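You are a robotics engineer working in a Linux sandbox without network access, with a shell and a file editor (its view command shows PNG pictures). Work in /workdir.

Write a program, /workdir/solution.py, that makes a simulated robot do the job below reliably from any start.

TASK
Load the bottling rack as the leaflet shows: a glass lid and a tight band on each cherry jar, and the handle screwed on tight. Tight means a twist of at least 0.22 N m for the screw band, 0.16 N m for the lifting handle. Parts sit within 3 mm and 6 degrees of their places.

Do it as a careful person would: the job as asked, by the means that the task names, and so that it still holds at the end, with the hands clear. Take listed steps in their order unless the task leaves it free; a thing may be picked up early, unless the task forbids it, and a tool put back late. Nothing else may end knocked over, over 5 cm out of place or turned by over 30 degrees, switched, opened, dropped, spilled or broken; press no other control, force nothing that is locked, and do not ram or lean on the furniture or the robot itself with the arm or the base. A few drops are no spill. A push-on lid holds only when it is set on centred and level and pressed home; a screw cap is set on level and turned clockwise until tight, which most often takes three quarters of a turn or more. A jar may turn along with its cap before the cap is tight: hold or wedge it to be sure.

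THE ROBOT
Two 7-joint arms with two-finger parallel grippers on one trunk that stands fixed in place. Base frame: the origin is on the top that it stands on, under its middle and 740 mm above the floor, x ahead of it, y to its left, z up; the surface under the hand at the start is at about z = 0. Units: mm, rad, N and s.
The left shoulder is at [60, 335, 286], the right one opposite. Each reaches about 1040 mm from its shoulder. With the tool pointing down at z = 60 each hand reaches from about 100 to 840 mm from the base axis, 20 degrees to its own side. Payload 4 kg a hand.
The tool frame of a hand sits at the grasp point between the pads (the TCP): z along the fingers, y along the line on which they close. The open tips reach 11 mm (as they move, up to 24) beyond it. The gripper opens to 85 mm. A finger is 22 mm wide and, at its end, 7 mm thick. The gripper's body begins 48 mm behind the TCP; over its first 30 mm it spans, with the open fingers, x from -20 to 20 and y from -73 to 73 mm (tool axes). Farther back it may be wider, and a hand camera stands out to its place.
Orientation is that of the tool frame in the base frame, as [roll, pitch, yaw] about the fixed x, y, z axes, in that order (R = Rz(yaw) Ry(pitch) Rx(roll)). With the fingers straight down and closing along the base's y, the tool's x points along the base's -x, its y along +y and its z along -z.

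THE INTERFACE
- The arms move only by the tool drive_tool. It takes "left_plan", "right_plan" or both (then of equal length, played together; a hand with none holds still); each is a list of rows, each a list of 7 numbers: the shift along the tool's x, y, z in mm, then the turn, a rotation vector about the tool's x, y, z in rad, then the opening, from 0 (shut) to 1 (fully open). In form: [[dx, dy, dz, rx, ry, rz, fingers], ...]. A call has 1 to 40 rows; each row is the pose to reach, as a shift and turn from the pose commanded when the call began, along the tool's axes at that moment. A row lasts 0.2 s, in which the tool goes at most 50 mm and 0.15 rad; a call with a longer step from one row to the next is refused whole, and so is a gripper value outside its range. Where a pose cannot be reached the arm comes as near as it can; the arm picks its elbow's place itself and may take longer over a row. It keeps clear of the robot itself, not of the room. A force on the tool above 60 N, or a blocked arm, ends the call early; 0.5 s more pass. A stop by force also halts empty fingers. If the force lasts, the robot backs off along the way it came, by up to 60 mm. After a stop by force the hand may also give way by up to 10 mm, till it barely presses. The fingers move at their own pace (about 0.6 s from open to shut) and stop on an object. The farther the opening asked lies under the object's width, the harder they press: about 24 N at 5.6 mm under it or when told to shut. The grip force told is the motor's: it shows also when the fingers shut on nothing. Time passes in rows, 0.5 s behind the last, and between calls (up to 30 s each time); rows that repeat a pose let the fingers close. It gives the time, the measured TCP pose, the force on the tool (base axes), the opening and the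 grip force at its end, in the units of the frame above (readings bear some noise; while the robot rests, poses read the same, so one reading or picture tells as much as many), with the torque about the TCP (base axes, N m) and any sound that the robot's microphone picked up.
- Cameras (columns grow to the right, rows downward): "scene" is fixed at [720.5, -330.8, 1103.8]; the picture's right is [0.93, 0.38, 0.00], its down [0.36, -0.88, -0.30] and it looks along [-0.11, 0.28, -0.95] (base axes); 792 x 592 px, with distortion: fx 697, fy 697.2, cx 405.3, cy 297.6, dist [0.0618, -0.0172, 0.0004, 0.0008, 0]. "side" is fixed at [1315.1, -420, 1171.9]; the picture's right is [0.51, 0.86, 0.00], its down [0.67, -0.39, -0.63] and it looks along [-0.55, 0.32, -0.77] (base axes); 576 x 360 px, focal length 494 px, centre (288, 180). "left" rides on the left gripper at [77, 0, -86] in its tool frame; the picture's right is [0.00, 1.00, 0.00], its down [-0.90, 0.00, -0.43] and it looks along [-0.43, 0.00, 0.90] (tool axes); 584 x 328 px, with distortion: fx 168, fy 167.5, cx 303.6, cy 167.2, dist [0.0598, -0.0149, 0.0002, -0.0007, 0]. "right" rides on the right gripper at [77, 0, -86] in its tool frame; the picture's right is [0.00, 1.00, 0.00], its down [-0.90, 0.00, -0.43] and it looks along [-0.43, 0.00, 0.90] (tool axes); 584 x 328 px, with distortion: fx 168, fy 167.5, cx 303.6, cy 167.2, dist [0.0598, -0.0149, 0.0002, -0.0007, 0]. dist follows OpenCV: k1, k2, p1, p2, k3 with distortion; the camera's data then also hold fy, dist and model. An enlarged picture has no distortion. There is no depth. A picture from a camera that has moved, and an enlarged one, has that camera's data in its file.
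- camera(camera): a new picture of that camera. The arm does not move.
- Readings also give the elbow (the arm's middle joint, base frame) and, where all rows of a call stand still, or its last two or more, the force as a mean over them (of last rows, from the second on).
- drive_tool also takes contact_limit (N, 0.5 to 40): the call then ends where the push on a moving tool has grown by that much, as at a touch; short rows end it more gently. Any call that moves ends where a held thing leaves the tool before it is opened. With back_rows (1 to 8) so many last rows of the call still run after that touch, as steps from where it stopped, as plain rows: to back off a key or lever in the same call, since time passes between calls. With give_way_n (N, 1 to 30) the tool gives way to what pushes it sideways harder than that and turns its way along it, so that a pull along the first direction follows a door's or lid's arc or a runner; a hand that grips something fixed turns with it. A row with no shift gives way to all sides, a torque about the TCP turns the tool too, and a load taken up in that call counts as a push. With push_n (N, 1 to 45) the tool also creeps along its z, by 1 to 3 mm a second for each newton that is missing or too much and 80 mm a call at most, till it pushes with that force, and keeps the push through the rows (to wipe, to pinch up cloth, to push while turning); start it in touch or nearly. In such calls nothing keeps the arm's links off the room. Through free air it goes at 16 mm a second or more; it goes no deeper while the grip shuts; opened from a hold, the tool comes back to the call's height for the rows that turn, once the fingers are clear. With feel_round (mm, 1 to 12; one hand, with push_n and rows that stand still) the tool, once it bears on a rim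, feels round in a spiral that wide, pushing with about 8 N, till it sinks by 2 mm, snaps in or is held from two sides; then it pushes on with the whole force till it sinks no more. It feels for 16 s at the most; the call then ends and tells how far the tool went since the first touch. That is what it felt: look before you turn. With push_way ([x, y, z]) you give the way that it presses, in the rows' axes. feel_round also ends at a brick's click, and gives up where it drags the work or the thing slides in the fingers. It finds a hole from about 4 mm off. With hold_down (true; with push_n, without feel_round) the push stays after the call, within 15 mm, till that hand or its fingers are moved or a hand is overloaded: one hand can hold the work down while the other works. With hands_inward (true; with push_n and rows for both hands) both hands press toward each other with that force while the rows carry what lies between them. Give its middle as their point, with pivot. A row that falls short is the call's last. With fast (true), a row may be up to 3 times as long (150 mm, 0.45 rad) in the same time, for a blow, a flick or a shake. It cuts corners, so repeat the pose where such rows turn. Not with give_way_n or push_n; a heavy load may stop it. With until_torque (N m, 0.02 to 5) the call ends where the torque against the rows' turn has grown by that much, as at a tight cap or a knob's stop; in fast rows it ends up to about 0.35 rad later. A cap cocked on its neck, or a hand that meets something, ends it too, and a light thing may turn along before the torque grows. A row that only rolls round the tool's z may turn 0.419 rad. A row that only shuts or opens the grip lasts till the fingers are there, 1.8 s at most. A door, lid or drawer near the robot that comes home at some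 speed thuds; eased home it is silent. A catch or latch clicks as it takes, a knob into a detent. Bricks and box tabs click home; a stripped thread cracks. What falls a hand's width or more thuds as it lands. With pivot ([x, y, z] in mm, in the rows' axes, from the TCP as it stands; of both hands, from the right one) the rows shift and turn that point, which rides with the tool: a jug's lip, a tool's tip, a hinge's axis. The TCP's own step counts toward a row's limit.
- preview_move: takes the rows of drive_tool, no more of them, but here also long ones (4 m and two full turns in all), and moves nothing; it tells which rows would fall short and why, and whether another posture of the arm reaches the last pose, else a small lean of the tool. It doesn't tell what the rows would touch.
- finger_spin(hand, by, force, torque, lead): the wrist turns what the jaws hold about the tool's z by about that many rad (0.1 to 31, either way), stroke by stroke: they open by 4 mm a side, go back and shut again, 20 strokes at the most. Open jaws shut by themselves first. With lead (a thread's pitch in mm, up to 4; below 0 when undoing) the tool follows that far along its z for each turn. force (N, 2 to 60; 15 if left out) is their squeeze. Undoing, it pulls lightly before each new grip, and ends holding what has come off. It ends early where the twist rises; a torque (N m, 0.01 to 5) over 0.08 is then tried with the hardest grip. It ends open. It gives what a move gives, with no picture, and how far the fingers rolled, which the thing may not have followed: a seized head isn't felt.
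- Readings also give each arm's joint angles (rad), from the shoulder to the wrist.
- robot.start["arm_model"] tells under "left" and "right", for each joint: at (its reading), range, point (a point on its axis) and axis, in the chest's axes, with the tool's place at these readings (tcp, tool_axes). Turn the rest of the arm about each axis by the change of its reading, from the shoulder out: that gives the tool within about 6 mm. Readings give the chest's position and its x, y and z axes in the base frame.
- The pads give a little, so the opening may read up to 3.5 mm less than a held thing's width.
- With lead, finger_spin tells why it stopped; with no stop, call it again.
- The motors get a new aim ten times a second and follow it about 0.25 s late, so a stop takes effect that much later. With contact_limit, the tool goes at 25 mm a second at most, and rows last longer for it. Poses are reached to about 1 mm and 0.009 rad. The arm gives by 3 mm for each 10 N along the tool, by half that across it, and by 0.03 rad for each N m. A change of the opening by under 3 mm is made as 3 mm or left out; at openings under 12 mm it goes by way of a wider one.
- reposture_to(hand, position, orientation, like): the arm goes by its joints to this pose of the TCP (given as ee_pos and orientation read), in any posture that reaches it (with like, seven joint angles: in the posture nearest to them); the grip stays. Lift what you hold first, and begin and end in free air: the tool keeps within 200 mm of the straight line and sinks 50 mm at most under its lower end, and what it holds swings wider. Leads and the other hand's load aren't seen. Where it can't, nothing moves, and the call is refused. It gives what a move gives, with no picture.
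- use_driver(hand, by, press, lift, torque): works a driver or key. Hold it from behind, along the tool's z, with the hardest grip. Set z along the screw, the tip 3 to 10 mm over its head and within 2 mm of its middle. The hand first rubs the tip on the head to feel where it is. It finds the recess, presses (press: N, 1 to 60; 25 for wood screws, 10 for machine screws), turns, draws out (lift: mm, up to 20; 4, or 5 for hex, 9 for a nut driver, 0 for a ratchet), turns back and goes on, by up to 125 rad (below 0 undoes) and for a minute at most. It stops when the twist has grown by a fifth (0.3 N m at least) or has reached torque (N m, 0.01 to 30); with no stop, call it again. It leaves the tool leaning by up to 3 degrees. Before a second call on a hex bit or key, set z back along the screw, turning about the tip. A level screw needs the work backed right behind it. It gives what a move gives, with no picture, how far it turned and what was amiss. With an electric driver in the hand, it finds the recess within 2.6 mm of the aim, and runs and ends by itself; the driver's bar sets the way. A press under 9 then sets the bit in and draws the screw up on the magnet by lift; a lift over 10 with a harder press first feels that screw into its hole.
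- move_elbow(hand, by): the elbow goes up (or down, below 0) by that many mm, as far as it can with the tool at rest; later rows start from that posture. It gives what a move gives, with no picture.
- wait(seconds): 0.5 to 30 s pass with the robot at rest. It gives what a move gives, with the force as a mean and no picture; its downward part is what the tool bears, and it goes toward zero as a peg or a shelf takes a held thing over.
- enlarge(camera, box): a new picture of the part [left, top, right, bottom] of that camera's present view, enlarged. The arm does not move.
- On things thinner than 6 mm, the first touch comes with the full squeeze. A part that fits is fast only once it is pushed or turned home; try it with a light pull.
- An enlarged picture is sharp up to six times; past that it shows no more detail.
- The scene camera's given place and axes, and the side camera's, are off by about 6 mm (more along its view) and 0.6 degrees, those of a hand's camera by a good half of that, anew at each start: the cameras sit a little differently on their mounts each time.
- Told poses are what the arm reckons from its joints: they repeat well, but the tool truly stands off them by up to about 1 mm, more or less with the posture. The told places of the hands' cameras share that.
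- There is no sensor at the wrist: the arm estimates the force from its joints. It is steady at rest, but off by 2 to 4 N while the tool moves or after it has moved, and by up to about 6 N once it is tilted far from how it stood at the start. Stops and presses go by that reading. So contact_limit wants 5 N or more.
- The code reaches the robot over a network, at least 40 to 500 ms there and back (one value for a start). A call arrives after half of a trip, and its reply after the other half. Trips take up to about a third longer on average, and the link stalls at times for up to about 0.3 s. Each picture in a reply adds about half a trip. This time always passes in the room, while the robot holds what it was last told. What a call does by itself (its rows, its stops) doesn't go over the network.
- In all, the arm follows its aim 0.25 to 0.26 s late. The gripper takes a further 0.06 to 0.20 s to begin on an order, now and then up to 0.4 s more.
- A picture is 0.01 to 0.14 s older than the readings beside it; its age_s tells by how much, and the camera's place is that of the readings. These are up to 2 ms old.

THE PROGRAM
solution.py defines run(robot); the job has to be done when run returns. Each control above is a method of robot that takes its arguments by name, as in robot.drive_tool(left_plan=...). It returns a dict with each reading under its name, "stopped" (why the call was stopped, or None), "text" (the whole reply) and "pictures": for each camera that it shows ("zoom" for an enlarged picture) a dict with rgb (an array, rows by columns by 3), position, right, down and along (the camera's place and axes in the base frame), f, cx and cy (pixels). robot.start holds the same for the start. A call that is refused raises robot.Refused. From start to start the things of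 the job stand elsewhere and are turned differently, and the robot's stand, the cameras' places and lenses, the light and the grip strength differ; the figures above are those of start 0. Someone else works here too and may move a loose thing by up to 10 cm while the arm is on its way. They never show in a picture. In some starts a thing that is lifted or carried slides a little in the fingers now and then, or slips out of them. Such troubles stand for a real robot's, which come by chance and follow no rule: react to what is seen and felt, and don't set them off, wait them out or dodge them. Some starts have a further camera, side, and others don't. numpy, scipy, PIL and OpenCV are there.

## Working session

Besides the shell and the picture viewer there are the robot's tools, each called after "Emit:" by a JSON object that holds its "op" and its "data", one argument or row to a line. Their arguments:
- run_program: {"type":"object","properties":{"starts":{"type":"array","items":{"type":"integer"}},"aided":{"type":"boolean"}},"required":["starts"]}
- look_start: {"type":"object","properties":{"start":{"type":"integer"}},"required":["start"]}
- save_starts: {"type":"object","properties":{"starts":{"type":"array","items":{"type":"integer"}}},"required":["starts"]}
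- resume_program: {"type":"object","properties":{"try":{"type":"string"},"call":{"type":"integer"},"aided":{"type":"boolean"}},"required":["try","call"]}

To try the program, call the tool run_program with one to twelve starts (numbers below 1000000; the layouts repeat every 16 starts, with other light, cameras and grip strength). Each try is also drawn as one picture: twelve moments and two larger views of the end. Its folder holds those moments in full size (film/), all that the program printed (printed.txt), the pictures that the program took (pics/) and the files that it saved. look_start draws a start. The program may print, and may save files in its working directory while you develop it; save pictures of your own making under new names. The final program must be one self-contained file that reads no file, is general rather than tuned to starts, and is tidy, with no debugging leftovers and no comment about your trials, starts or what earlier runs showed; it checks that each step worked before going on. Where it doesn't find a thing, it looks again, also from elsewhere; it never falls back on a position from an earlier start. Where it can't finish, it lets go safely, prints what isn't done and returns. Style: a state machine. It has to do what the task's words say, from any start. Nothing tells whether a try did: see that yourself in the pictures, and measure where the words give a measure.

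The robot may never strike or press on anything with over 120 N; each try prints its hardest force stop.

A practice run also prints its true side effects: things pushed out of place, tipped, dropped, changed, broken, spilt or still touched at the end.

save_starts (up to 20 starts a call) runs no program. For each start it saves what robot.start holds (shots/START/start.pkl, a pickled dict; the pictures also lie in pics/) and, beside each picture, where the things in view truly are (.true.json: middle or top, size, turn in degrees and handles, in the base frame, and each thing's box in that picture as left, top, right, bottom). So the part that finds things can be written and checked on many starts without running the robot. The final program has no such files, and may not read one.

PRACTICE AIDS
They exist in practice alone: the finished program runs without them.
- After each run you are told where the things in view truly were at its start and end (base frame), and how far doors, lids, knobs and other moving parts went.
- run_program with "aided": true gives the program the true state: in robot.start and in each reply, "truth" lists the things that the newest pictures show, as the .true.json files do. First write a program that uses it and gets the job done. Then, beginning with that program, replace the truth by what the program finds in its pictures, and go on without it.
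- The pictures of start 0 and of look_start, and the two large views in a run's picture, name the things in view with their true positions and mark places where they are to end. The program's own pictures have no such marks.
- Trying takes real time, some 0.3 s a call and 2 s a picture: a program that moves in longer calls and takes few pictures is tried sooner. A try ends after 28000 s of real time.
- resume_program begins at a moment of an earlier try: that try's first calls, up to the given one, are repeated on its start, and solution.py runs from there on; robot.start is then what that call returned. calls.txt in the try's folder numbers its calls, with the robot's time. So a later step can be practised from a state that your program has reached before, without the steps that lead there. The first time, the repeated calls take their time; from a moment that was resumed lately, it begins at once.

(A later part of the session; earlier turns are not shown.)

Emit:
{"op": "run_program", "data": {
  "starts": [128,129,131,132,133,135,136,138,139,140,142,143],
  "aided": true
}}

```text
start 128: the program ran to its end; ended at 918 s after 478 calls; force stops 0; side effects: none; picture: runs/027_start128/film.png
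truly, at the start (base frame, mm): bottling rack middle [430.0, -44.0, 22.0], turned 0.0 degrees; cherry jar middle [107.0, 71.0, 46.0], turned 56.0 degrees; glass seal lid middle [509.0, 102.0, 17.0], turned 84.0 degrees; cherry jar middle [399.0, 88.0, 46.0], turned 8.0 degrees; glass seal lid middle [476.0, -176.0, 14.0], turned 173.0 degrees; cherry jar middle [130.0, -84.0, 46.0], turned 0.0 degrees; glass seal lid middle [691.0, 86.0, 17.0], turned 85.0 degrees; cherry jar middle [240.0, -84.0, 46.0], turned 0.0 degrees; glass seal lid middle [670.0, 10.0, 17.0], turned 4.0 degrees; screw band middle [668.0, -119.0, 21.0], turned 0.0 degrees; screw band middle [799.0, 99.0, 20.0], turned 155.0 degrees; screw band middle [806.0, -9.0, 19.0], turned 99.0 degrees; screw band middle [756.0, -119.0, 21.0], turned 0.0 degrees; lifting handle middle [580.0, 71.0, 70.0], turned 0.0 degrees; bottling rack leaflet middle [773.0, 260.0, 133.0], turned 0.0 degrees; bottling board middle [430.0, -24.0, 11.0], turned 0.0 degrees
truly, at the end (base frame, mm): bottling rack middle [430.0, -44.0, 22.0], turned 0.0 degrees; cherry jar middle [473.0, -1.0, 53.0], turned 59.0 degrees; glass seal lid middle [473.0, -1.0, 90.0], turned 65.0 degrees; cherry jar middle [473.0, -87.0, 53.0], turned 0.0 degrees; glass seal lid middle [387.0, -87.0, 90.0], turned -174.0 degrees; cherry jar middle [387.0, -87.0, 53.0], turned 1.0 degrees; glass seal lid middle [473.0, -87.0, 90.0], turned 86.0 degrees; cherry jar middle [387.0, -1.0, 53.0], turned 2.0 degrees; glass seal lid middle [387.0, -1.0, 90.0], turned 14.0 degrees; screw band middle [473.0, -87.0, 88.0], turned -175.0 degrees; screw band middle [387.0, -87.0, 88.0], turned -29.0 degrees; screw band middle [387.0, -1.0, 88.0],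 turned -84.0 degrees; screw band middle [473.0, -1.0, 88.0], turned 174.0 degrees; lifting handle middle [430.0, -44.0, 82.0], turned 0.0 degrees
The rack is loaded.

start 129: the program ran to its end; ended at 956 s after 454 calls; force stops 0; side effects: none; picture: runs/027_start129/film.png
truly, at the start (base frame, mm): bottling rack middle [430.0, -44.0, 22.0], turned 0.0 degrees; cherry jar middle [147.0, 97.0, 46.0], turned -3.0 degrees; glass seal lid middle [486.0, 144.0, 7.0], turned 38.0 degrees; cherry jar middle [296.0, 97.0, 46.0], turned -167.0 degrees; glass seal lid middle [580.0, -119.0, 17.0], turned 0.0 degrees; cherry jar middle [130.0, -84.0, 46.0], turned 0.0 degrees; glass seal lid middle [686.0, 65.0, 17.0], turned 45.0 degrees; cherry jar middle [240.0, -84.0, 46.0], turned 0.0 degrees; glass seal lid middle [681.0, -13.0, 17.0], turned -145.0 degrees; screw band middle [668.0, -119.0, 21.0], turned 0.0 degrees; screw band middle [796.0, 49.0, 21.0], turned -167.0 degrees; screw band middle [820.0, -44.0, 16.0], turned 27.0 degrees; screw band middle [824.0, -172.0, 15.0], turned 44.0 degrees; lifting handle middle [580.0, 71.0, 70.0], turned 0.0 degrees; bottling board middle [430.0, -24.0, 11.0], turned 0.0 degrees
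truly, at the end (base frame, mm): bottling rack middle [430.0, -44.0, 22.0], turned 0.0 degrees; cherry jar middle [472.0, 0.0, 53.0], turned 1.0 degrees; glass seal lid middle [472.0, 0.0, 90.0], turned 22.0 degrees; cherry jar middle [472.0, -86.0, 53.0], turned 179.0 degrees; glass seal lid middle [472.0, -86.0, 90.0], turned -3.0 degrees; cherry jar middle [387.0, -86.0, 53.0], turned 0.0 degrees; glass seal lid middle [386.0, -1.0, 90.0], turned 24.0 degrees; cherry jar middle [386.0, 0.0, 53.0], turned -1.0 degrees; glass seal lid middle [386.0, -87.0, 90.0], turned -156.0 degrees; screw band middle [472.0, -86.0, 88.0], turned 154.0 degrees; screw band middle [472.0, 0.0, 88.0], turned -10.0 degrees; screw band middle [387.0, -86.0, 88.0], turned -163.0 degrees; screw band middle [386.0, 0.0, 88.0], turned -148.0 degrees; lifting handle middle [430.0, -44.0, 82.0], turned -1.0 degrees
The rack is loaded.

start 131: the program ran to its end; ended at 824 s after 448 calls; force stops 0; side effects: none; picture: runs/027_start131/film.png
truly, at the start (base frame, mm): bottling rack middle [401.0, -10.0, 22.0], turned -123.0 degrees; cherry jar middle [189.0, 118.0, 46.0], turned 70.0 degrees; glass seal lid middle [563.0, 127.0, 15.0], turned -173.0 degrees; cherry jar middle [240.0, 36.0, 46.0], turned 0.0 degrees; glass seal lid middle [571.0, -68.0, 17.0], turned 171.0 degrees; cherry jar middle [130.0, -84.0, 46.0], turned 0.0 degrees; glass seal lid middle [668.0, 71.0, 17.0], turned 0.0 degrees; cherry jar middle [240.0, -84.0, 46.0], turned 0.0 degrees; glass seal lid middle [668.0, -24.0, 17.0], turned 0.0 degrees; screw band middle [668.0, -119.0, 21.0], turned 0.0 degrees; screw band middle [737.0, 94.0, 21.0], turned 155.0 degrees; screw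 band middle [777.0, -1.0, 21.0], turned 71.0 degrees; screw band middle [826.0, -148.0, 15.0], turned 119.0 degrees; lifting handle middle [580.0, 71.0, 70.0], turned 0.0 degrees; bottling board middle [430.0, -24.0, 11.0], turned 0.0 degrees
truly, at the end (base frame, mm): bottling rack middle [401.0, -10.0, 22.0], turned -123.0 degrees; cherry jar middle [414.0, -69.0, 53.0], turned 118.0 degrees; glass seal lid middle [414.0, -70.0, 90.0], turned -167.0 degrees; cherry jar middle [460.0, 3.0, 53.0], turned -3.0 degrees; glass seal lid middle [459.0, 3.0, 90.0], turned 150.0 degrees; cherry jar middle [341.0, -23.0, 53.0], turned -3.0 degrees; glass seal lid middle [387.0, 50.0, 90.0], turned -6.0 degrees; cherry jar middle [388.0, 50.0, 53.0], turned -2.0 degrees; glass seal lid middle [341.0, -23.0, 90.0], turned 8.0 degrees; screw band middle [460.0, 3.0, 88.0], turned 166.0 degrees; screw band middle [414.0, -69.0, 88.0], turned -12.0 degrees; screw band middle [388.0, 50.0, 88.0], turned -133.0 degrees; screw band middle [341.0, -23.0, 88.0], turned -58.0 degrees; lifting handle middle [401.0, -10.0, 82.0], turned 58.0 degrees
The rack is loaded.

start 132: the program ran to its end; ended at 1015 s after 552 calls; force stops 0; side effects: none; picture: runs/027_start132/film.png
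truly, at the start (base frame, mm): bottling rack middle [430.0, -44.0, 22.0], turned 0.0 degrees; cherry jar middle [197.0, 120.0, 46.0], turned 43.0 degrees; glass seal lid middle [506.0, 137.0, 12.0], turned 106.0 degrees; cherry jar middle [331.0, 96.0, 46.0], turned 147.0 degrees; glass seal lid middle [481.0, -193.0, 7.0], turned -46.0 degrees; cherry jar middle [130.0, -84.0, 46.0], turned 0.0 degrees; glass seal lid middle [684.0, 105.0, 17.0], turned 7.0 degrees; cherry jar middle [240.0, -84.0, 46.0], turned 0.0 degrees; glass seal lid middle [668.0, -24.0, 17.0], turned 0.0 degrees; screw band middle [828.0, -102.0, 11.0], turned -82.0 degrees; screw band middle [747.0, 85.0, 21.0], turned 94.0 degrees; screw band middle [799.0, -12.0, 21.0], turned 150.0 degrees; screw band middle [756.0, -119.0, 21.0], turned 0.0 degrees; lifting handle middle [580.0, 71.0, 70.0], turned 0.0 degrees; bottling board middle [430.0, -24.0, 11.0], turned 0.0 degrees; bottling rack leaflet middle [800.0, 246.0, 133.0], turned 1.0 degrees
truly, at the end (base frame, mm): bottling rack middle [429.0, -45.0, 22.0], turned -71.0 degrees; cherry jar middle [375.0, -18.0, 53.0], turned -11.0 degrees; glass seal lid middle [457.0, 9.0, 90.0], turned 39.0 degrees; cherry jar middle [402.0, -100.0, 53.0], turned 49.0 degrees; glass seal lid middle [402.0, -100.0, 90.0], turned -123.0 degrees; cherry jar middle [457.0, 9.0, 53.0], turned -71.0 degrees; glass seal lid middle [375.0, -17.0, 90.0], turned -66.0 degrees; cherry jar middle [484.0, -73.0, 53.0], turned -71.0 degrees; glass seal lid middle [484.0, -72.0, 90.0], turned -79.0 degrees; screw band middle [375.0, -18.0, 88.0], turned 3.0 degrees; screw band middle [484.0, -73.0, 88.0], turned -169.0 degrees; screw band middle [457.0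, 9.0, 88.0], turned -102.0 degrees; screw band middle [402.0, -100.0, 88.0], turned 80.0 degrees; lifting handle middle [429.0, -45.0, 82.0], turned -72.0 degrees
The rack is loaded.

start 133: the program ran to its end; ended at 837 s after 446 calls; force stops 0; side effects: none; picture: runs/027_start133/film.png
truly, at the start (base frame, mm): bottling rack middle [394.0, -42.0, 22.0], turned -78.0 degrees; cherry jar middle [137.0, 104.0, 46.0], turned 117.0 degrees; glass seal lid middle [325.0, 117.0, 17.0], turned -32.0 degrees; cherry jar middle [243.0, 70.0, 46.0], turned -103.0 degrees; glass seal lid middle [492.0, -211.0, 7.0], turned 93.0 degrees; cherry jar middle [130.0, -84.0, 46.0], turned 0.0 degrees; glass seal lid middle [663.0, 94.0, 17.0], turned -136.0 degrees; cherry jar middle [240.0, -84.0, 46.0], turned 0.0 degrees; glass seal lid middle [665.0, -5.0, 17.0], turned -51.0 degrees; screw band middle [668.0, -119.0, 21.0], turned 0.0 degrees; screw band middle [789.0, 50.0, 21.0], turned -11.0 degrees; screw band middle [756.0, -24.0, 21.0], turned 0.0 degrees; screw band middle [831.0, -117.0, 11.0], turned 85.0 degrees; lifting handle middle [580.0, 71.0, 70.0], turned 0.0 degrees; bottling board middle [430.0, -24.0, 11.0], turned 0.0 degrees
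truly, at the end (base frame, mm): bottling rack middle [394.0, -42.0, 22.0], turned -78.0 degrees; cherry jar middle [342.0, -8.0, 53.0], turned 102.0 degrees; glass seal lid middle [343.0, -8.0, 90.0], turned -34.0 degrees; cherry jar middle [361.0, -93.0, 53.0], turned -80.0 degrees; glass seal lid middle [445.0, -75.0, 90.0], turned 98.0 degrees; cherry jar middle [445.0, -74.0, 53.0], turned 43.0 degrees; glass seal lid middle [361.0, -93.0, 90.0], turned -121.0 degrees; cherry jar middle [427.0, 9.0, 53.0], turned -16.0 degrees; glass seal lid middle [427.0, 9.0, 90.0], turned -46.0 degrees; screw band middle [445.0, -74.0, 88.0], turned -167.0 degrees; screw band middle [361.0, -93.0, 88.0], turned -178.0 degrees; screw band middle [427.0, 9.0, 88.0], turned -176.0 degrees; screw band middle [342.0, -8.0, 88.0], turned -97.0 degrees; lifting handle middle [394.0, -42.0, 82.0], turned -78.0 degrees
The rack is loaded.

start 135: the program ran to its end; ended at 1136 s after 507 calls; force stops 0; side effects: none; picture: runs/027_start135/film.png
truly, at the start (base frame, mm): bottling rack middle [416.0, 31.0, 22.0], turned -87.0 degrees; cherry jar middle [177.0, 153.0, 40.0], turned 157.0 degrees; glass seal lid middle [555.0, -45.0, 17.0], turned 109.0 degrees; cherry jar middle [271.0, 56.0, 46.0], turned 68.0 degrees; glass seal lid middle [490.0, -186.0, 9.0], turned -141.0 degrees; cherry jar middle [130.0, -84.0, 46.0], turned 0.0 degrees; glass seal lid middle [678.0, 32.0, 17.0], turned -177.0 degrees; cherry jar middle [240.0, -84.0, 46.0], turned 0.0 degrees; glass seal lid middle [668.0, -24.0, 17.0], turned 0.0 degrees; screw band middle [668.0, -119.0, 21.0], turned 0.0 degrees; screw band middle [782.0, 76.0, 21.0], turned 155.0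 degrees; screw band middle [755.0, -44.0, 21.0], turned -176.0 degrees; screw band middle [855.0, -129.0, 11.0], turned 113.0 degrees; lifting handle middle [580.0, 71.0, 70.0], turned 0.0 degrees; bottling board middle [430.0, -24.0, 11.0], turned 0.0 degrees; bottling rack leaflet middle [805.0, 243.0, 133.0], turned -1.0 degrees
truly, at the end (base frame, mm): bottling rack middle [416.0, 31.0, 22.0], turned -87.0 degrees; cherry jar middle [457.0, 77.0, 53.0], turned 153.0 degrees; glass seal lid middle [461.0, -9.0, 90.0], turned 116.0 degrees; cherry jar middle [460.0, -9.0, 53.0], turned 93.0 degrees; glass seal lid middle [374.0, -13.0, 90.0], turned -132.0 degrees; cherry jar middle [375.0, -13.0, 53.0], turned -28.0 degrees; glass seal lid middle [457.0, 77.0, 90.0], turned -151.0 degrees; cherry jar middle [371.0, 73.0, 53.0], turned -26.0 degrees; glass seal lid middle [370.0, 73.0, 90.0], turned 21.0 degrees; screw band middle [460.0, -9.0, 88.0], turned 153.0 degrees; screw band middle [375.0, -13.0, 88.0], turned -32.0 degrees; screw band middle [457.0, 77.0, 88.0], turned -16.0 degrees; screw band middle [371.0, 73.0, 88.0], turned -66.0 degrees; lifting handle middle [416.0, 31.0, 82.0], turned -87.0 degrees
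The rack is loaded.

start 136: the program ran to its end; ended at 957 s after 470 calls; force stops 0; side effects: none; picture: runs/027_start136/film.png
truly, at the start (base frame, mm): bottling rack middle [306.0, 220.0, 22.0], turned -90.0 degrees; cherry jar middle [425.0, 502.0, 46.0], turned 39.0 degrees; glass seal lid middle [494.0, 280.0, 7.0], turned 160.0 degrees; cherry jar middle [446.0, 189.0, 46.0], turned -166.0 degrees; glass seal lid middle [184.0, 146.0, 17.0], turned 28.0 degrees; cherry jar middle [266.0, 520.0, 46.0], turned -90.0 degrees; glass seal lid middle [421.0, -18.0, 17.0], turned -90.0 degrees; cherry jar middle [266.0, 410.0, 46.0], turned -90.0 degrees; glass seal lid middle [317.0, -51.0, 17.0], turned 100.0 degrees; screw band middle [231.0, -18.0, 21.0], turned -90.0 degrees; screw band middle [440.0, -106.0, 21.0], turned 127.0 degrees; screw band middle [320.0, -165.0, 17.0], turned -122.0 degrees; screw band middle [211.0, -181.0, 11.0], turned 122.0 degrees; lifting handle middle [421.0, 70.0, 70.0], turned -90.0 degrees; bottling rack leaflet middle [610.0, -155.0, 133.0], turned -88.0 degrees; bottling board middle [326.0, 220.0, 11.0], turned -90.0 degrees
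truly, at the end (base frame, mm): bottling rack middle [306.0, 220.0, 22.0], turned -90.0 degrees; cherry jar middle [349.0, 177.0, 53.0], turned 29.0 degrees; glass seal lid middle [262.0, 263.0, 90.0], turned 153.0 degrees; cherry jar middle [262.0, 263.0, 53.0], turned -152.0 degrees; glass seal lid middle [262.0, 177.0, 90.0], turned 45.0 degrees; cherry jar middle [263.0, 177.0, 53.0], turned -92.0 degrees; glass seal lid middle [349.0, 177.0, 90.0], turned -80.0 degrees; cherry jar middle [348.0, 263.0, 53.0], turned -88.0 degrees; glass seal lid middle [349.0, 263.0, 90.0], turned 107.0 degrees; screw band middle [263.0, 177.0, 88.0], turned 70.0 degrees; screw band middle [349.0, 177.0, 88.0], turned -50.0 degrees; screw band middle [348.0, 263.0, 88.0], turned 36.0 degrees; screw band middle [262.0, 263.0, 88.0], turned -49.0 degrees; lifting handle middle [306.0, 220.0, 82.0], turned -90.0 degrees
The rack is loaded.

start 138: the program ran to its end; ended at 971 s after 474 calls; force stops 0; side effects: none; picture: runs/027_start138/film.png
truly, at the start (base frame, mm): bottling rack middle [430.0, -44.0, 22.0], turned 0.0 degrees; cherry jar middle [149.0, 95.0, 46.0], turned 159.0 degrees; glass seal lid middle [313.0, 87.0, 17.0], turned 110.0 degrees; cherry jar middle [266.0, 9.0, 46.0], turned -25.0 degrees; glass seal lid middle [467.0, -166.0, 17.0], turned 154.0 degrees; cherry jar middle [130.0, -84.0, 46.0], turned 0.0 degrees; glass seal lid middle [691.0, 99.0, 17.0], turned 107.0 degrees; cherry jar middle [240.0, -84.0, 46.0], turned 0.0 degrees; glass seal lid middle [668.0, -24.0, 17.0], turned 0.0 degrees; screw band middle [668.0, -119.0, 21.0], turned 0.0 degrees; screw band middle [756.0, 71.0, 21.0], turned 0.0 degrees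; screw band middle [756.0, -24.0, 21.0], turned 0.0 degrees; screw band middle [756.0, -119.0, 21.0], turned 0.0 degrees; lifting handle middle [580.0, 71.0, 70.0], turned 0.0 degrees; bottling board middle [430.0, -24.0, 11.0], turned 0.0 degrees; bottling rack leaflet middle [837.0, 250.0, 133.0], turned -2.0 degrees
truly, at the end (base frame, mm): bottling rack middle [430.0, -44.0, 22.0], turned 0.0 degrees; cherry jar middle [386.0, -87.0, 53.0], turned 119.0 degrees; glass seal lid middle [386.0, -1.0, 90.0], turned 97.0 degrees; cherry jar middle [472.0, -87.0, 53.0], turned 0.0 degrees; glass seal lid middle [472.0, -87.0, 90.0], turned 168.0 degrees; cherry jar middle [386.0, -1.0, 53.0], turned 0.0 degrees; glass seal lid middle [386.0, -87.0, 90.0], turned 85.0 degrees; cherry jar middle [472.0, -1.0, 53.0], turned 1.0 degrees; glass seal lid middle [472.0, -1.0, 90.0], turned -12.0 degrees; screw band middle [472.0, -87.0, 88.0], turned 155.0 degrees; screw band middle [386.0, -1.0, 88.0], turned -169.0 degrees; screw band middle [472.0, -1.0, 88.0], turned 159.0 degrees; screw band middle [386.0, -87.0, 88.0], turned 159.0 degrees; lifting handle middle [430.0, -44.0, 82.0], turned 0.0 degrees
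The rack is loaded.

start 139: the program ran to its end; ended at 1033 s after 509 calls; force stops 0; side effects: none; picture: runs/027_start139/film.png
truly, at the start (base frame, mm): bottling rack middle [421.0, -29.0, 22.0], turned -110.0 degrees; cherry jar middle [183.0, 68.0, 46.0], turned -5.0 degrees; glass seal lid middle [604.0, -26.0, 17.0], turned -104.0 degrees; cherry jar middle [499.0, 140.0, 42.0], turned -94.0 degrees; glass seal lid middle [480.0, -196.0, 7.0], turned -154.0 degrees; cherry jar middle [130.0, -84.0, 46.0], turned 0.0 degrees; glass seal lid middle [668.0, 71.0, 17.0], turned 0.0 degrees; cherry jar middle [240.0, -84.0, 46.0], turned 0.0 degrees; glass seal lid middle [701.0, -33.0, 17.0], turned -1.0 degrees; screw band middle [668.0, -119.0, 21.0], turned 0.0 degrees; screw band middle [743.0, 92.0, 21.0], turned -53.0 degrees; screw band middle [810.0, -17.0, 18.0], turned -26.0 degrees; screw band middle [815.0, -141.0, 17.0], turned 172.0 degrees; lifting handle middle [580.0, 71.0, 70.0], turned 0.0 degrees; bottling board middle [430.0, -24.0, 11.0], turned 0.0 degrees; bottling rack leaflet middle [820.0, 266.0, 133.0], turned 0.0 degrees
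truly, at the end (base frame, mm): bottling rack middle [421.0, -29.0, 22.0], turned -110.0 degrees; cherry jar middle [365.0, -54.0, 53.0], turned 9.0 degrees; glass seal lid middle [475.0, -3.0, 90.0], turned -90.0 degrees; cherry jar middle [395.0, 27.0, 53.0], turned -111.0 degrees; glass seal lid middle [447.0, -83.0, 90.0], turned -169.0 degrees; cherry jar middle [446.0, -84.0, 53.0], turned 10.0 degrees; glass seal lid middle [364.0, -54.0, 90.0], turned -21.0 degrees; cherry jar middle [476.0, -3.0, 53.0], turned 10.0 degrees; glass seal lid middle [394.0, 27.0, 90.0], turned 32.0 degrees; screw band middle [476.0, -3.0, 88.0], turned 168.0 degrees; screw band middle [446.0, -84.0, 88.0], turned 113.0 degrees; screw band middle [395.0, 27.0, 88.0], turned -157.0 degrees; screw band middle [365.0, -54.0, 88.0], turned 3.0 degrees; lifting handle middle [421.0, -29.0, 82.0], turned 70.0 degrees
The rack is loaded.

start 140: the program ran to its end; ended at 813 s after 438 calls; force stops 0; side effects: none; picture: runs/027_start140/film.png
truly, at the start (base frame, mm): bottling rack middle [430.0, -44.0, 22.0], turned 0.0 degrees; cherry jar middle [195.0, 118.0, 46.0], turned -19.0 degrees; glass seal lid middle [321.0, 78.0, 17.0], turned 27.0 degrees; cherry jar middle [401.0, 88.0, 46.0], turned 152.0 degrees; glass seal lid middle [488.0, -206.0, 7.0], turned -162.0 degrees; cherry jar middle [130.0, -84.0, 46.0], turned 0.0 degrees; glass seal lid middle [688.0, 36.0, 17.0], turned 4.0 degrees; cherry jar middle [240.0, -84.0, 46.0], turned 0.0 degrees; glass seal lid middle [668.0, -24.0, 17.0], turned 0.0 degrees; screw band middle [668.0, -119.0, 21.0], turned 0.0 degrees; screw band middle [816.0, 100.0, 17.0], turned -126.0 degrees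; screw band middle [757.0, 1.0, 21.0], turned 90.0 degrees; screw band middle [756.0, -119.0, 21.0], turned 0.0 degrees; lifting handle middle [580.0, 71.0, 70.0], turned 0.0 degrees; bottling board middle [430.0, -24.0, 11.0], turned 0.0 degrees
truly, at the end (base frame, mm): bottling rack middle [430.0, -44.0, 22.0], turned 0.0 degrees; cherry jar middle [387.0, -86.0, 53.0], turned -60.0 degrees; glass seal lid middle [386.0, -1.0, 90.0], turned 20.0 degrees; cherry jar middle [472.0, -87.0, 53.0], turned 180.0 degrees; glass seal lid middle [472.0, -87.0, 90.0], turned -151.0 degrees; cherry jar middle [386.0, -1.0, 53.0], turned -1.0 degrees; glass seal lid middle [387.0, -86.0, 90.0], turned 18.0 degrees; cherry jar middle [472.0, -1.0, 53.0], turned 0.0 degrees; glass seal lid middle [472.0, -1.0, 90.0], turned -23.0 degrees; screw band middle [472.0, -87.0, 88.0], turned 171.0 degrees; screw band middle [386.0, -1.0, 88.0], turned 59.0 degrees; screw band middle [472.0, -1.0, 88.0], turned -114.0 degrees; screw band middle [387.0, -86.0, 88.0], turned 159.0 degrees; lifting handle middle [430.0, -44.0, 82.0], turned 0.0 degrees
The rack is loaded.

start 142: the program ran to its end; ended at 829 s after 440 calls; force stops 0; side effects: none; picture: runs/027_start142/film.png
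truly, at the start (base frame, mm): bottling rack middle [385.0, 13.0, 22.0], turned 86.0 degrees; cherry jar middle [111.0, 107.0, 46.0], turned 120.0 degrees; glass seal lid middle [470.0, 149.0, 7.0], turned 143.0 degrees; cherry jar middle [216.0, 62.0, 46.0], turned 23.0 degrees; glass seal lid middle [580.0, -119.0, 17.0], turned 0.0 degrees; cherry jar middle [130.0, -84.0, 46.0], turned 0.0 degrees; glass seal lid middle [672.0, 61.0, 17.0], turned 84.0 degrees; cherry jar middle [240.0, -84.0, 46.0], turned 0.0 degrees; glass seal lid middle [668.0, -24.0, 17.0], turned 0.0 degrees; screw band middle [668.0, -119.0, 21.0], turned 0.0 degrees; screw band middle [767.0, 105.0, 21.0], turned -49.0 degrees; screw band middle [766.0, -18.0, 21.0], turned 57.0 degrees; screw band middle [853.0, -141.0, 11.0], turned 162.0 degrees; lifting handle middle [580.0, 71.0, 70.0], turned 0.0 degrees; bottling board middle [430.0, -24.0, 11.0], turned 0.0 degrees
truly, at the end (base frame, mm): bottling rack middle [385.0, 13.0, 22.0], turned 86.0 degrees; cherry jar middle [345.0, 60.0, 53.0], turned 145.0 degrees; glass seal lid middle [431.0, 54.0, 90.0], turned 146.0 degrees; cherry jar middle [339.0, -26.0, 53.0], turned 27.0 degrees; glass seal lid middle [425.0, -32.0, 90.0], turned 17.0 degrees; cherry jar middle [425.0, -32.0, 53.0], turned 27.0 degrees; glass seal lid middle [345.0, 59.0, 90.0], turned 76.0 degrees; cherry jar middle [431.0, 54.0, 53.0], turned 28.0 degrees; glass seal lid middle [339.0, -27.0, 90.0], turned 2.0 degrees; screw band middle [425.0, -32.0, 88.0], turned 157.0 degrees; screw band middle [339.0, -26.0, 88.0], turned 108.0 degrees; screw band middle [431.0, 54.0, 88.0], turned -116.0 degrees; screw band middle [345.0, 60.0, 88.0], turned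 -46.0 degrees; lifting handle middle [385.0, 13.0, 82.0], turned 86.0 degrees
The rack is loaded.

start 143: the program ran to its end; ended at 843 s after 467 calls; force stops 0; side effects: none; picture: runs/027_start143/film.png
truly, at the start (base frame, mm): bottling rack middle [419.0, 138.0, 18.0], turned 10.0 degrees; cherry jar middle [111.0, 119.0, 46.0], turned 127.0 degrees; glass seal lid middle [562.0, -6.0, 17.0], turned -133.0 degrees; cherry jar middle [455.0, -33.0, 46.0], turned 108.0 degrees; glass seal lid middle [471.0, -148.0, 17.0], turned 138.0 degrees; cherry jar middle [130.0, -84.0, 46.0], turned 0.0 degrees; glass seal lid middle [668.0, 71.0, 17.0], turned 0.0 degrees; cherry jar middle [240.0, -84.0, 46.0], turned 0.0 degrees; glass seal lid middle [668.0, -24.0, 17.0], turned 0.0 degrees; screw band middle [668.0, -119.0, 21.0], turned 0.0 degrees; screw band middle [788.0, 111.0, 18.0], turned 79.0 degrees; screw band middle [810.0, 1.0, 18.0], turned -61.0 degrees; screw band middle [824.0, -114.0, 16.0], turned -146.0 degrees; lifting handle middle [580.0, 71.0, 70.0], turned 0.0 degrees; bottling board middle [430.0, -24.0, 11.0], turned 0.0 degrees
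truly, at the end (base frame, mm): bottling rack middle [327.0, 28.0, 22.0], turned 10.0 degrees; cherry jar middle [376.0, -7.0, 53.0], turned 131.0 degrees; glass seal lid middle [361.0, 79.0, 90.0], turned -141.0 degrees; cherry jar middle [277.0, 63.0, 53.0], turned 130.0 degrees; glass seal lid middle [377.0, -6.0, 90.0], turned 120.0 degrees; cherry jar middle [292.0, -22.0, 53.0], turned 12.0 degrees; glass seal lid middle [292.0, -22.0, 90.0], turned 17.0 degrees; cherry jar middle [361.0, 78.0, 53.0], turned 11.0 degrees; glass seal lid middle [276.0, 63.0, 90.0], turned 11.0 degrees; screw band middle [376.0, -7.0, 88.0], turned 166.0 degrees; screw band middle [361.0, 78.0, 88.0], turned -74.0 degrees; screw band middle [292.0, -22.0, 88.0], turned 124.0 degrees; screw band middle [277.0, 63.0, 88.0], turned 26.0 degrees; lifting handle middle [327.0, 28.0, 82.0], turned 10.0 degrees
The rack is loaded.
```

```bash
cd /workdir && python3 dev/sum.py 027 12 | head -150
```

```text
== start128 [906 + moves 17 staged 4 examined 1 | The rack is loaded.
  43 approach: the jar is not where it was
  47 ~ examine #41 jar at [300 -108 46.]: ['1.21'] err [-0.1 0.6 0 ] tilt 0/0 yaw -0.1 missing 0
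  122 ~ held #74 0.61 slid [-0.2 -0.9 -2.7] 6 err [-2 -0.5 -0 ] tilt 6/5 yaw 0.0
== start129 [949 + moves 16 staged 3 examined 1 | The rack is loaded.
  10 approach: the jar is not where it was
  14 ~ examine #23 jar at [278 10 46.]: ['1.23'] err [-0.5 -0.3 0.5] tilt 0/0 yaw 0.2 missing 0
== start131 [813 + moves 17 staged 4 examined 0 | The rack is loaded.
  212 ~ look #94 band 1.76 moved 3.5 tilt 9 err [-0.7 0.5 -2.8] tilt 9/12 yaw 0.0
== start132 [1004  moves 19 staged 5 examined 2 | The rack is loaded.
  4 ~ examine #13 handle at [567 69 70.]: ['1.02'] err [0.2 0.3 -0.7] tilt 0/0 yaw -0.1 missing 0
  100 ~ held #59 0.64 slid [0.3 2.5 0.1] 10 err [0.2 0.3 0.5] tilt 10/10 yaw 0.0
  211 grasp: the band is not where it was
  215 ~ examine #107 band at [700 24 20.]: ['1.38'] err [0.6 -0.4 0.3] tilt 1/0 yaw 0.0 missing 0
  296 tighten: the handle is not in the fingers as it was taken
  311 recover:  row 3 (right hand): the held thing left the tool
== start133 [827 + moves 16 staged 3 examined 0 | The rack is loaded.
== start135 [1125  moves 19 staged 5 examined 1 | The rack is loaded.
  71 carry:  row 3 (left hand): the held thing left the tool
  75 ~ examine #53 jar at [130 -81 46.]: ['1.08'] err [0.7 -0 0.7] tilt 0/0 yaw 0.6 missing 0
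  86 ~ held #59 0.52 slid [-0.2 0.2 -4.9] 0 err [0.3 0.9 0.4] tilt 0/0 yaw 0.7
== start136 [942 + moves 18 staged 4 examined 1 | The rack is loaded.
  27 grasp: the jar is not where it was
  32 ~ examine #35 jar at [343 354 46.]: ['1.15'] err [0.2 -0.4 0.9] tilt 0/0 yaw 0.5 missing 0
== start138 [965 + moves 17 staged 2 examined 2 | The rack is loaded.
  173 carry:  row 8 (right hand): the held thing left the tool
  177 ~ examine #91 band at [686 -112 20.]: ['1.29'] err [-0.5 -0.2 -0.5] tilt 1/0 yaw 0.0 missing 0
  217 grasp: the band doesn't lie as it seemed to
  221 ~ examine #116 band at [642 -39 20.]: ['1.13'] err [0.6 0.3 -0 ] tilt 0/0 yaw 0.0 missing 0
  246 ~ held #125 0.46 slid [-0.4 12.7 3 ] 7 err [-0.1 -0.8 -0 ] tilt 7/7 yaw -0.4
== start139 [1023  moves 19 staged 5 examined 2 | The rack is loaded.
  4 ~ examine #13 band at [733 86 20.]: ['1.26'] err [-0.2 -0 -0.5] tilt 1/0 yaw 0.0 missing 0
  13 ~ held #17 0.63 slid [0.1 -0.2 -4.2] 0 err [-0.3 -0.9 -0.4] tilt 1/0 yaw 0.0
  72 carry:  row 3 (right hand): the held thing left the tool
  76 ~ examine #55 jar at [184 71 46.]: ['1.29'] err [-0.9 -0.1 -0.1] tilt 0/0 yaw -0.8 missing 0
  85 ~ held #59 0.55 slid [0.1 -0.1 -6.9] 1 err [0.1 0 0.2] tilt 1/0 yaw -0.4
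  194 ~ held #100 0.57 slid [-2 0.2 -5.4] 0 err [-0.5 0.1 -0.8] tilt 0/0 yaw 0.0
== start140 [807 + moves 16 staged 3 examined 0 | The rack is loaded.
== start142 [819 + moves 16 staged 3 examined 1 | The rack is loaded.
  5 ~ examine #13 handle at [573 67 70.]: ['0.90'] err [0.3 -0.5 -1.6] tilt 0/0 yaw 0.0 missing 0
== start143 [835 + moves 17 staged 4 examined 0 | The rack is loaded.
```

```bash
cd /workdir && ls runs | tail -15; ls runs/027_start132; wc -l src/*.py
```

```text
026_start109
026_start96
026_start99
027_start128
027_start129
027_start131
027_start132
027_start133
027_start135
027_start136
027_start138
027_start139
027_start140
027_start142
027_start143
calls.txt
film
film.png
log.txt
pics
printed.txt
record.pkl
solution.py
   273 src/a_base.py
   261 src/b_eyes.py
   384 src/b_find.py
   516 src/b_vision.py
   342 src/c_motion.py
   352 src/d_plan.py
   461 src/e_job.py
  2589 total
```

```bash
cd /workdir && cat runs/027_start132/printed.txt | tail -40; grep -n "" runs/027_start132/log.txt | sed -n 270,360p | cut -c1-220
```

```text
The rack is loaded.
270:[814 +3 cpu 0.3] approach z 198.2 w 30.4 F [ 1. -2. -3.] Tz -0.08 q [ 0.8  1.   0.6  0.7 -0.5  1.6 -0.5]
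271:    ~ look #127 handle 1.26 moved 0.9 tilt 1 err [0.6 0.  0. ] tilt 1/0 yaw 0.3
272:[817 +5 cpu 0.2] grasp z 132.4 w 17.6 F [ 1.  1. -1.] Tz -0.01 q [ 0.9  1.   0.6  0.9 -0.5  1.4 -0.4]
273:[822 +5 cpu 0.0] carry z 178.3 w 17.6 F [-1. -1. -2.] Tz -0.12 q [ 1.1  0.6  0.7  1.7 -0.4  1.1 -0.3]
274:    ~ held #128 0.51 slid [-0.3 -0.2 -0.1] 0 err [-0.  -0.1 -0.1] tilt 1/0 yaw 0.2
275:    ~ seat #129 ['1.31'] jar [ 0. -0.] err [ 0.1  0.2 -0. ] tilt 0/0 yaw 0.0
276:    ~ held #130 0.49 slid [-0.1 -0.1  0. ] 0 err [ 0.1 -0.  -0.3] tilt 0/0 yaw -0.2
277:    ~ seat #131 ['1.30'] jar [ 0. -0.] err [-0.1  0.4 -0. ] tilt 0/0 yaw -0.0
278:    ~ proud 0.4
279:[828 +8 cpu 4.0] set_in z 149.8 w 17.6 F [ 1. -1.  0.] Tz -0.15 q [ 1.1  0.6  0.7  1.7 -0.4  1.  -0.3]
280:[836 +90 cpu 0.4] screw z 143.5 w 17.6 F [ 4. -2.  0.] Tz -0.14 q [ 0.1  0.7 -0.9  1.7  0.6  1.1 -0.5]
281:    | drive_tool stopped: stopped in row 9 (right hand): the torque grew by the amount asked; the commanded pose is now the measured one
282:    | drive_tool stopped: stopped in row 4 (right hand): the torque grew by the amount asked; the commanded pose is now the measured one
283:    * t 943 cherry jar now at [370.0, -28.0, 53.0] tilt 0 tools [array([329., 512., 359.]), array([429., -43., 142.])]
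284:    * t 943 glass seal lid now at [444.0, 16.0, 90.0] tilt 0 tools [array([329., 512., 359.]), array([429., -43., 142.])]
285:    * t 943 cherry jar now at [414.0, -102.0, 53.0] tilt 0 tools [array([329., 512., 359.]), array([429., -43., 142.])]
286:    * t 943 glass seal lid now at [414.0, -103.0, 90.0] tilt 0 tools [array([329., 512., 359.]), array([429., -43., 142.])]
287:    * t 943 cherry jar now at [444.0, 15.0, 53.0] tilt 0 tools [array([329., 512., 359.]), array([429., -43., 142.])]
288:    * t 943 glass seal lid now at [370.0, -28.0, 90.0] tilt 0 tools [array([329., 512., 359.]), array([429., -43., 142.])]
289:    * t 943 cherry jar now at [488.0, -59.0, 53.0] tilt 0 tools [array([329., 512., 359.]), array([429., -43., 142.])]
290:    * t 943 glass seal lid now at [488.0, -58.0, 90.0] tilt 0 tools [array([329., 512., 359.]), array([429., -43., 142.])]
291:    * t 943 screw band now at [370.0, -28.0, 88.0] tilt 0 tools [array([329., 512., 359.]), array([429., -43., 142.])]
292:    * t 943 screw band now at [488.0, -59.0, 88.0] tilt 0 tools [array([329., 512., 359.]), array([429., -43., 142.])]
293:    * t 943 screw band now at [444.0, 15.0, 88.0] tilt 0 tools [array([329., 512., 359.]), array([429., -43., 142.])]
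294:    * t 943 screw band now at [414.0, -102.0, 88.0] tilt 0 tools [array([329., 512., 359.]), array([429., -43., 142.])]
295:[926 +26 cpu 0.1] tighten z 144.8 w 35.2 F [-1.  1.  1.] Tz 0.85 q [-0.   1.  -1.3  1.7  1.   1.3  0. ]
296:tighten: the handle is not in the fingers as it was taken
297:    | drive_tool stopped: stopped in row 3 (right hand): the held thing left the tool; the commanded pose is now the measured one
298:    * t 953 cherry jar now at [375.0, -18.0, 53.0] tilt 0 tools [array([329., 512., 359.]), array([430., -43., 201.])]
299:    * t 953 glass seal lid now at [457.0, 9.0, 90.0] tilt 0 tools [array([329., 512., 359.]), array([430., -43., 201.])]
300:    * t 953 cherry jar now at [402.0, -100.0, 53.0] tilt 0 tools [array([329., 512., 359.]), array([430., -43., 201.])]
301:    * t 953 glass seal lid now at [402.0, -100.0, 90.0] tilt 0 tools [array([329., 512., 359.]), array([430., -43., 201.])]
302:    * t 953 cherry jar now at [457.0, 9.0, 53.0] tilt 0 tools [array([329., 512., 359.]), array([430., -43., 201.])]
303:    * t 953 glass seal lid now at [375.0, -17.0, 90.0] tilt 0 tools [array([329., 512., 359.]), array([430., -43., 201.])]
304:    * t 953 cherry jar now at [484.0, -73.0, 53.0] tilt 0 tools [array([329., 512., 359.]), array([430., -43., 201.])]
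305:    * t 953 glass seal lid now at [484.0, -72.0, 90.0] tilt 0 tools [array([329., 512., 359.]), array([430., -43., 201.])]
306:    * t 953 screw band now at [375.0, -18.0, 88.0] tilt 0 tools [array([329., 512., 359.]), array([430., -43., 201.])]
307:    * t 953 screw band now at [484.0, -73.0, 88.0] tilt 0 tools [array([329., 512., 359.]), array([430., -43., 201.])]
308:    * t 953 screw band now at [457.0, 9.0, 88.0] tilt 0 tools [array([329., 512., 359.]), array([430., -43., 201.])]
309:    * t 953 screw band now at [402.0, -100.0, 88.0] tilt 0 tools [array([329., 512., 359.]), array([430., -43., 201.])]
310:[952 +1 cpu 0.0] recover z 200.8 w 0.0 F [ 0. -0. -2.] Tz -0.17 q [-0.   0.9 -1.4  1.6  0.9  1.4  0. ]
311:recover: the right arm was stopped: stopped in row 3 (right hand): the held thing left the tool; the commanded pose is now the measured one
312:[953 +0 cpu 0.0] recover 
313:    ~ survey #132 stacks [3, 3, 3, 3, 1] loose  rack [429.3 -45.5  10. ] -72 board [428.9 -23.8]
314:[953 +10 cpu 16.1] survey 
315:[963 +0 cpu 0.0] choose 
316:    ~ placed #141 True 1.25 err [ 0.7 -0.9 -0. ] tilt 1/0 yaw 0.5
317:    ~ placed #142 True 1.30 err [ 0.8 -1.3  0.9] tilt 1/0 yaw 0.5
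318:[963 +29 cpu 1.6] retake z 146.7 w 18.0 F [-1. -0. -1.] Tz -0.14 q [ 0.4  0.6 -0.4  1.7  0.3  0.9 -2.1]
319:    | drive_tool stopped: stopped in row 2 (right hand): the torque grew by the amount asked; the commanded pose is now the measured one
320:[992 +10 cpu 0.1] tighten z 144.4 w 18.0 F [ 1. -0. -2.] Tz 0.50 q [-0.   1.  -1.3  1.7  1.   1.3  0.4]
321:    ~ placed #143 True 1.40 err [0.3 0.3 0.1] tilt 1/0 yaw 0.3
322:[1002 +2 cpu 0.7] let_go z 211.8 w 29.5 F [ 0. -1. -2.] Tz -0.14 q [-0.   0.9 -1.4  1.6  0.9  1.4  0.4]
323:[1004 +0 cpu 0.0] choose 
324:The rack is loaded.
325:[1004 +11 cpu 0.1] finish 
```

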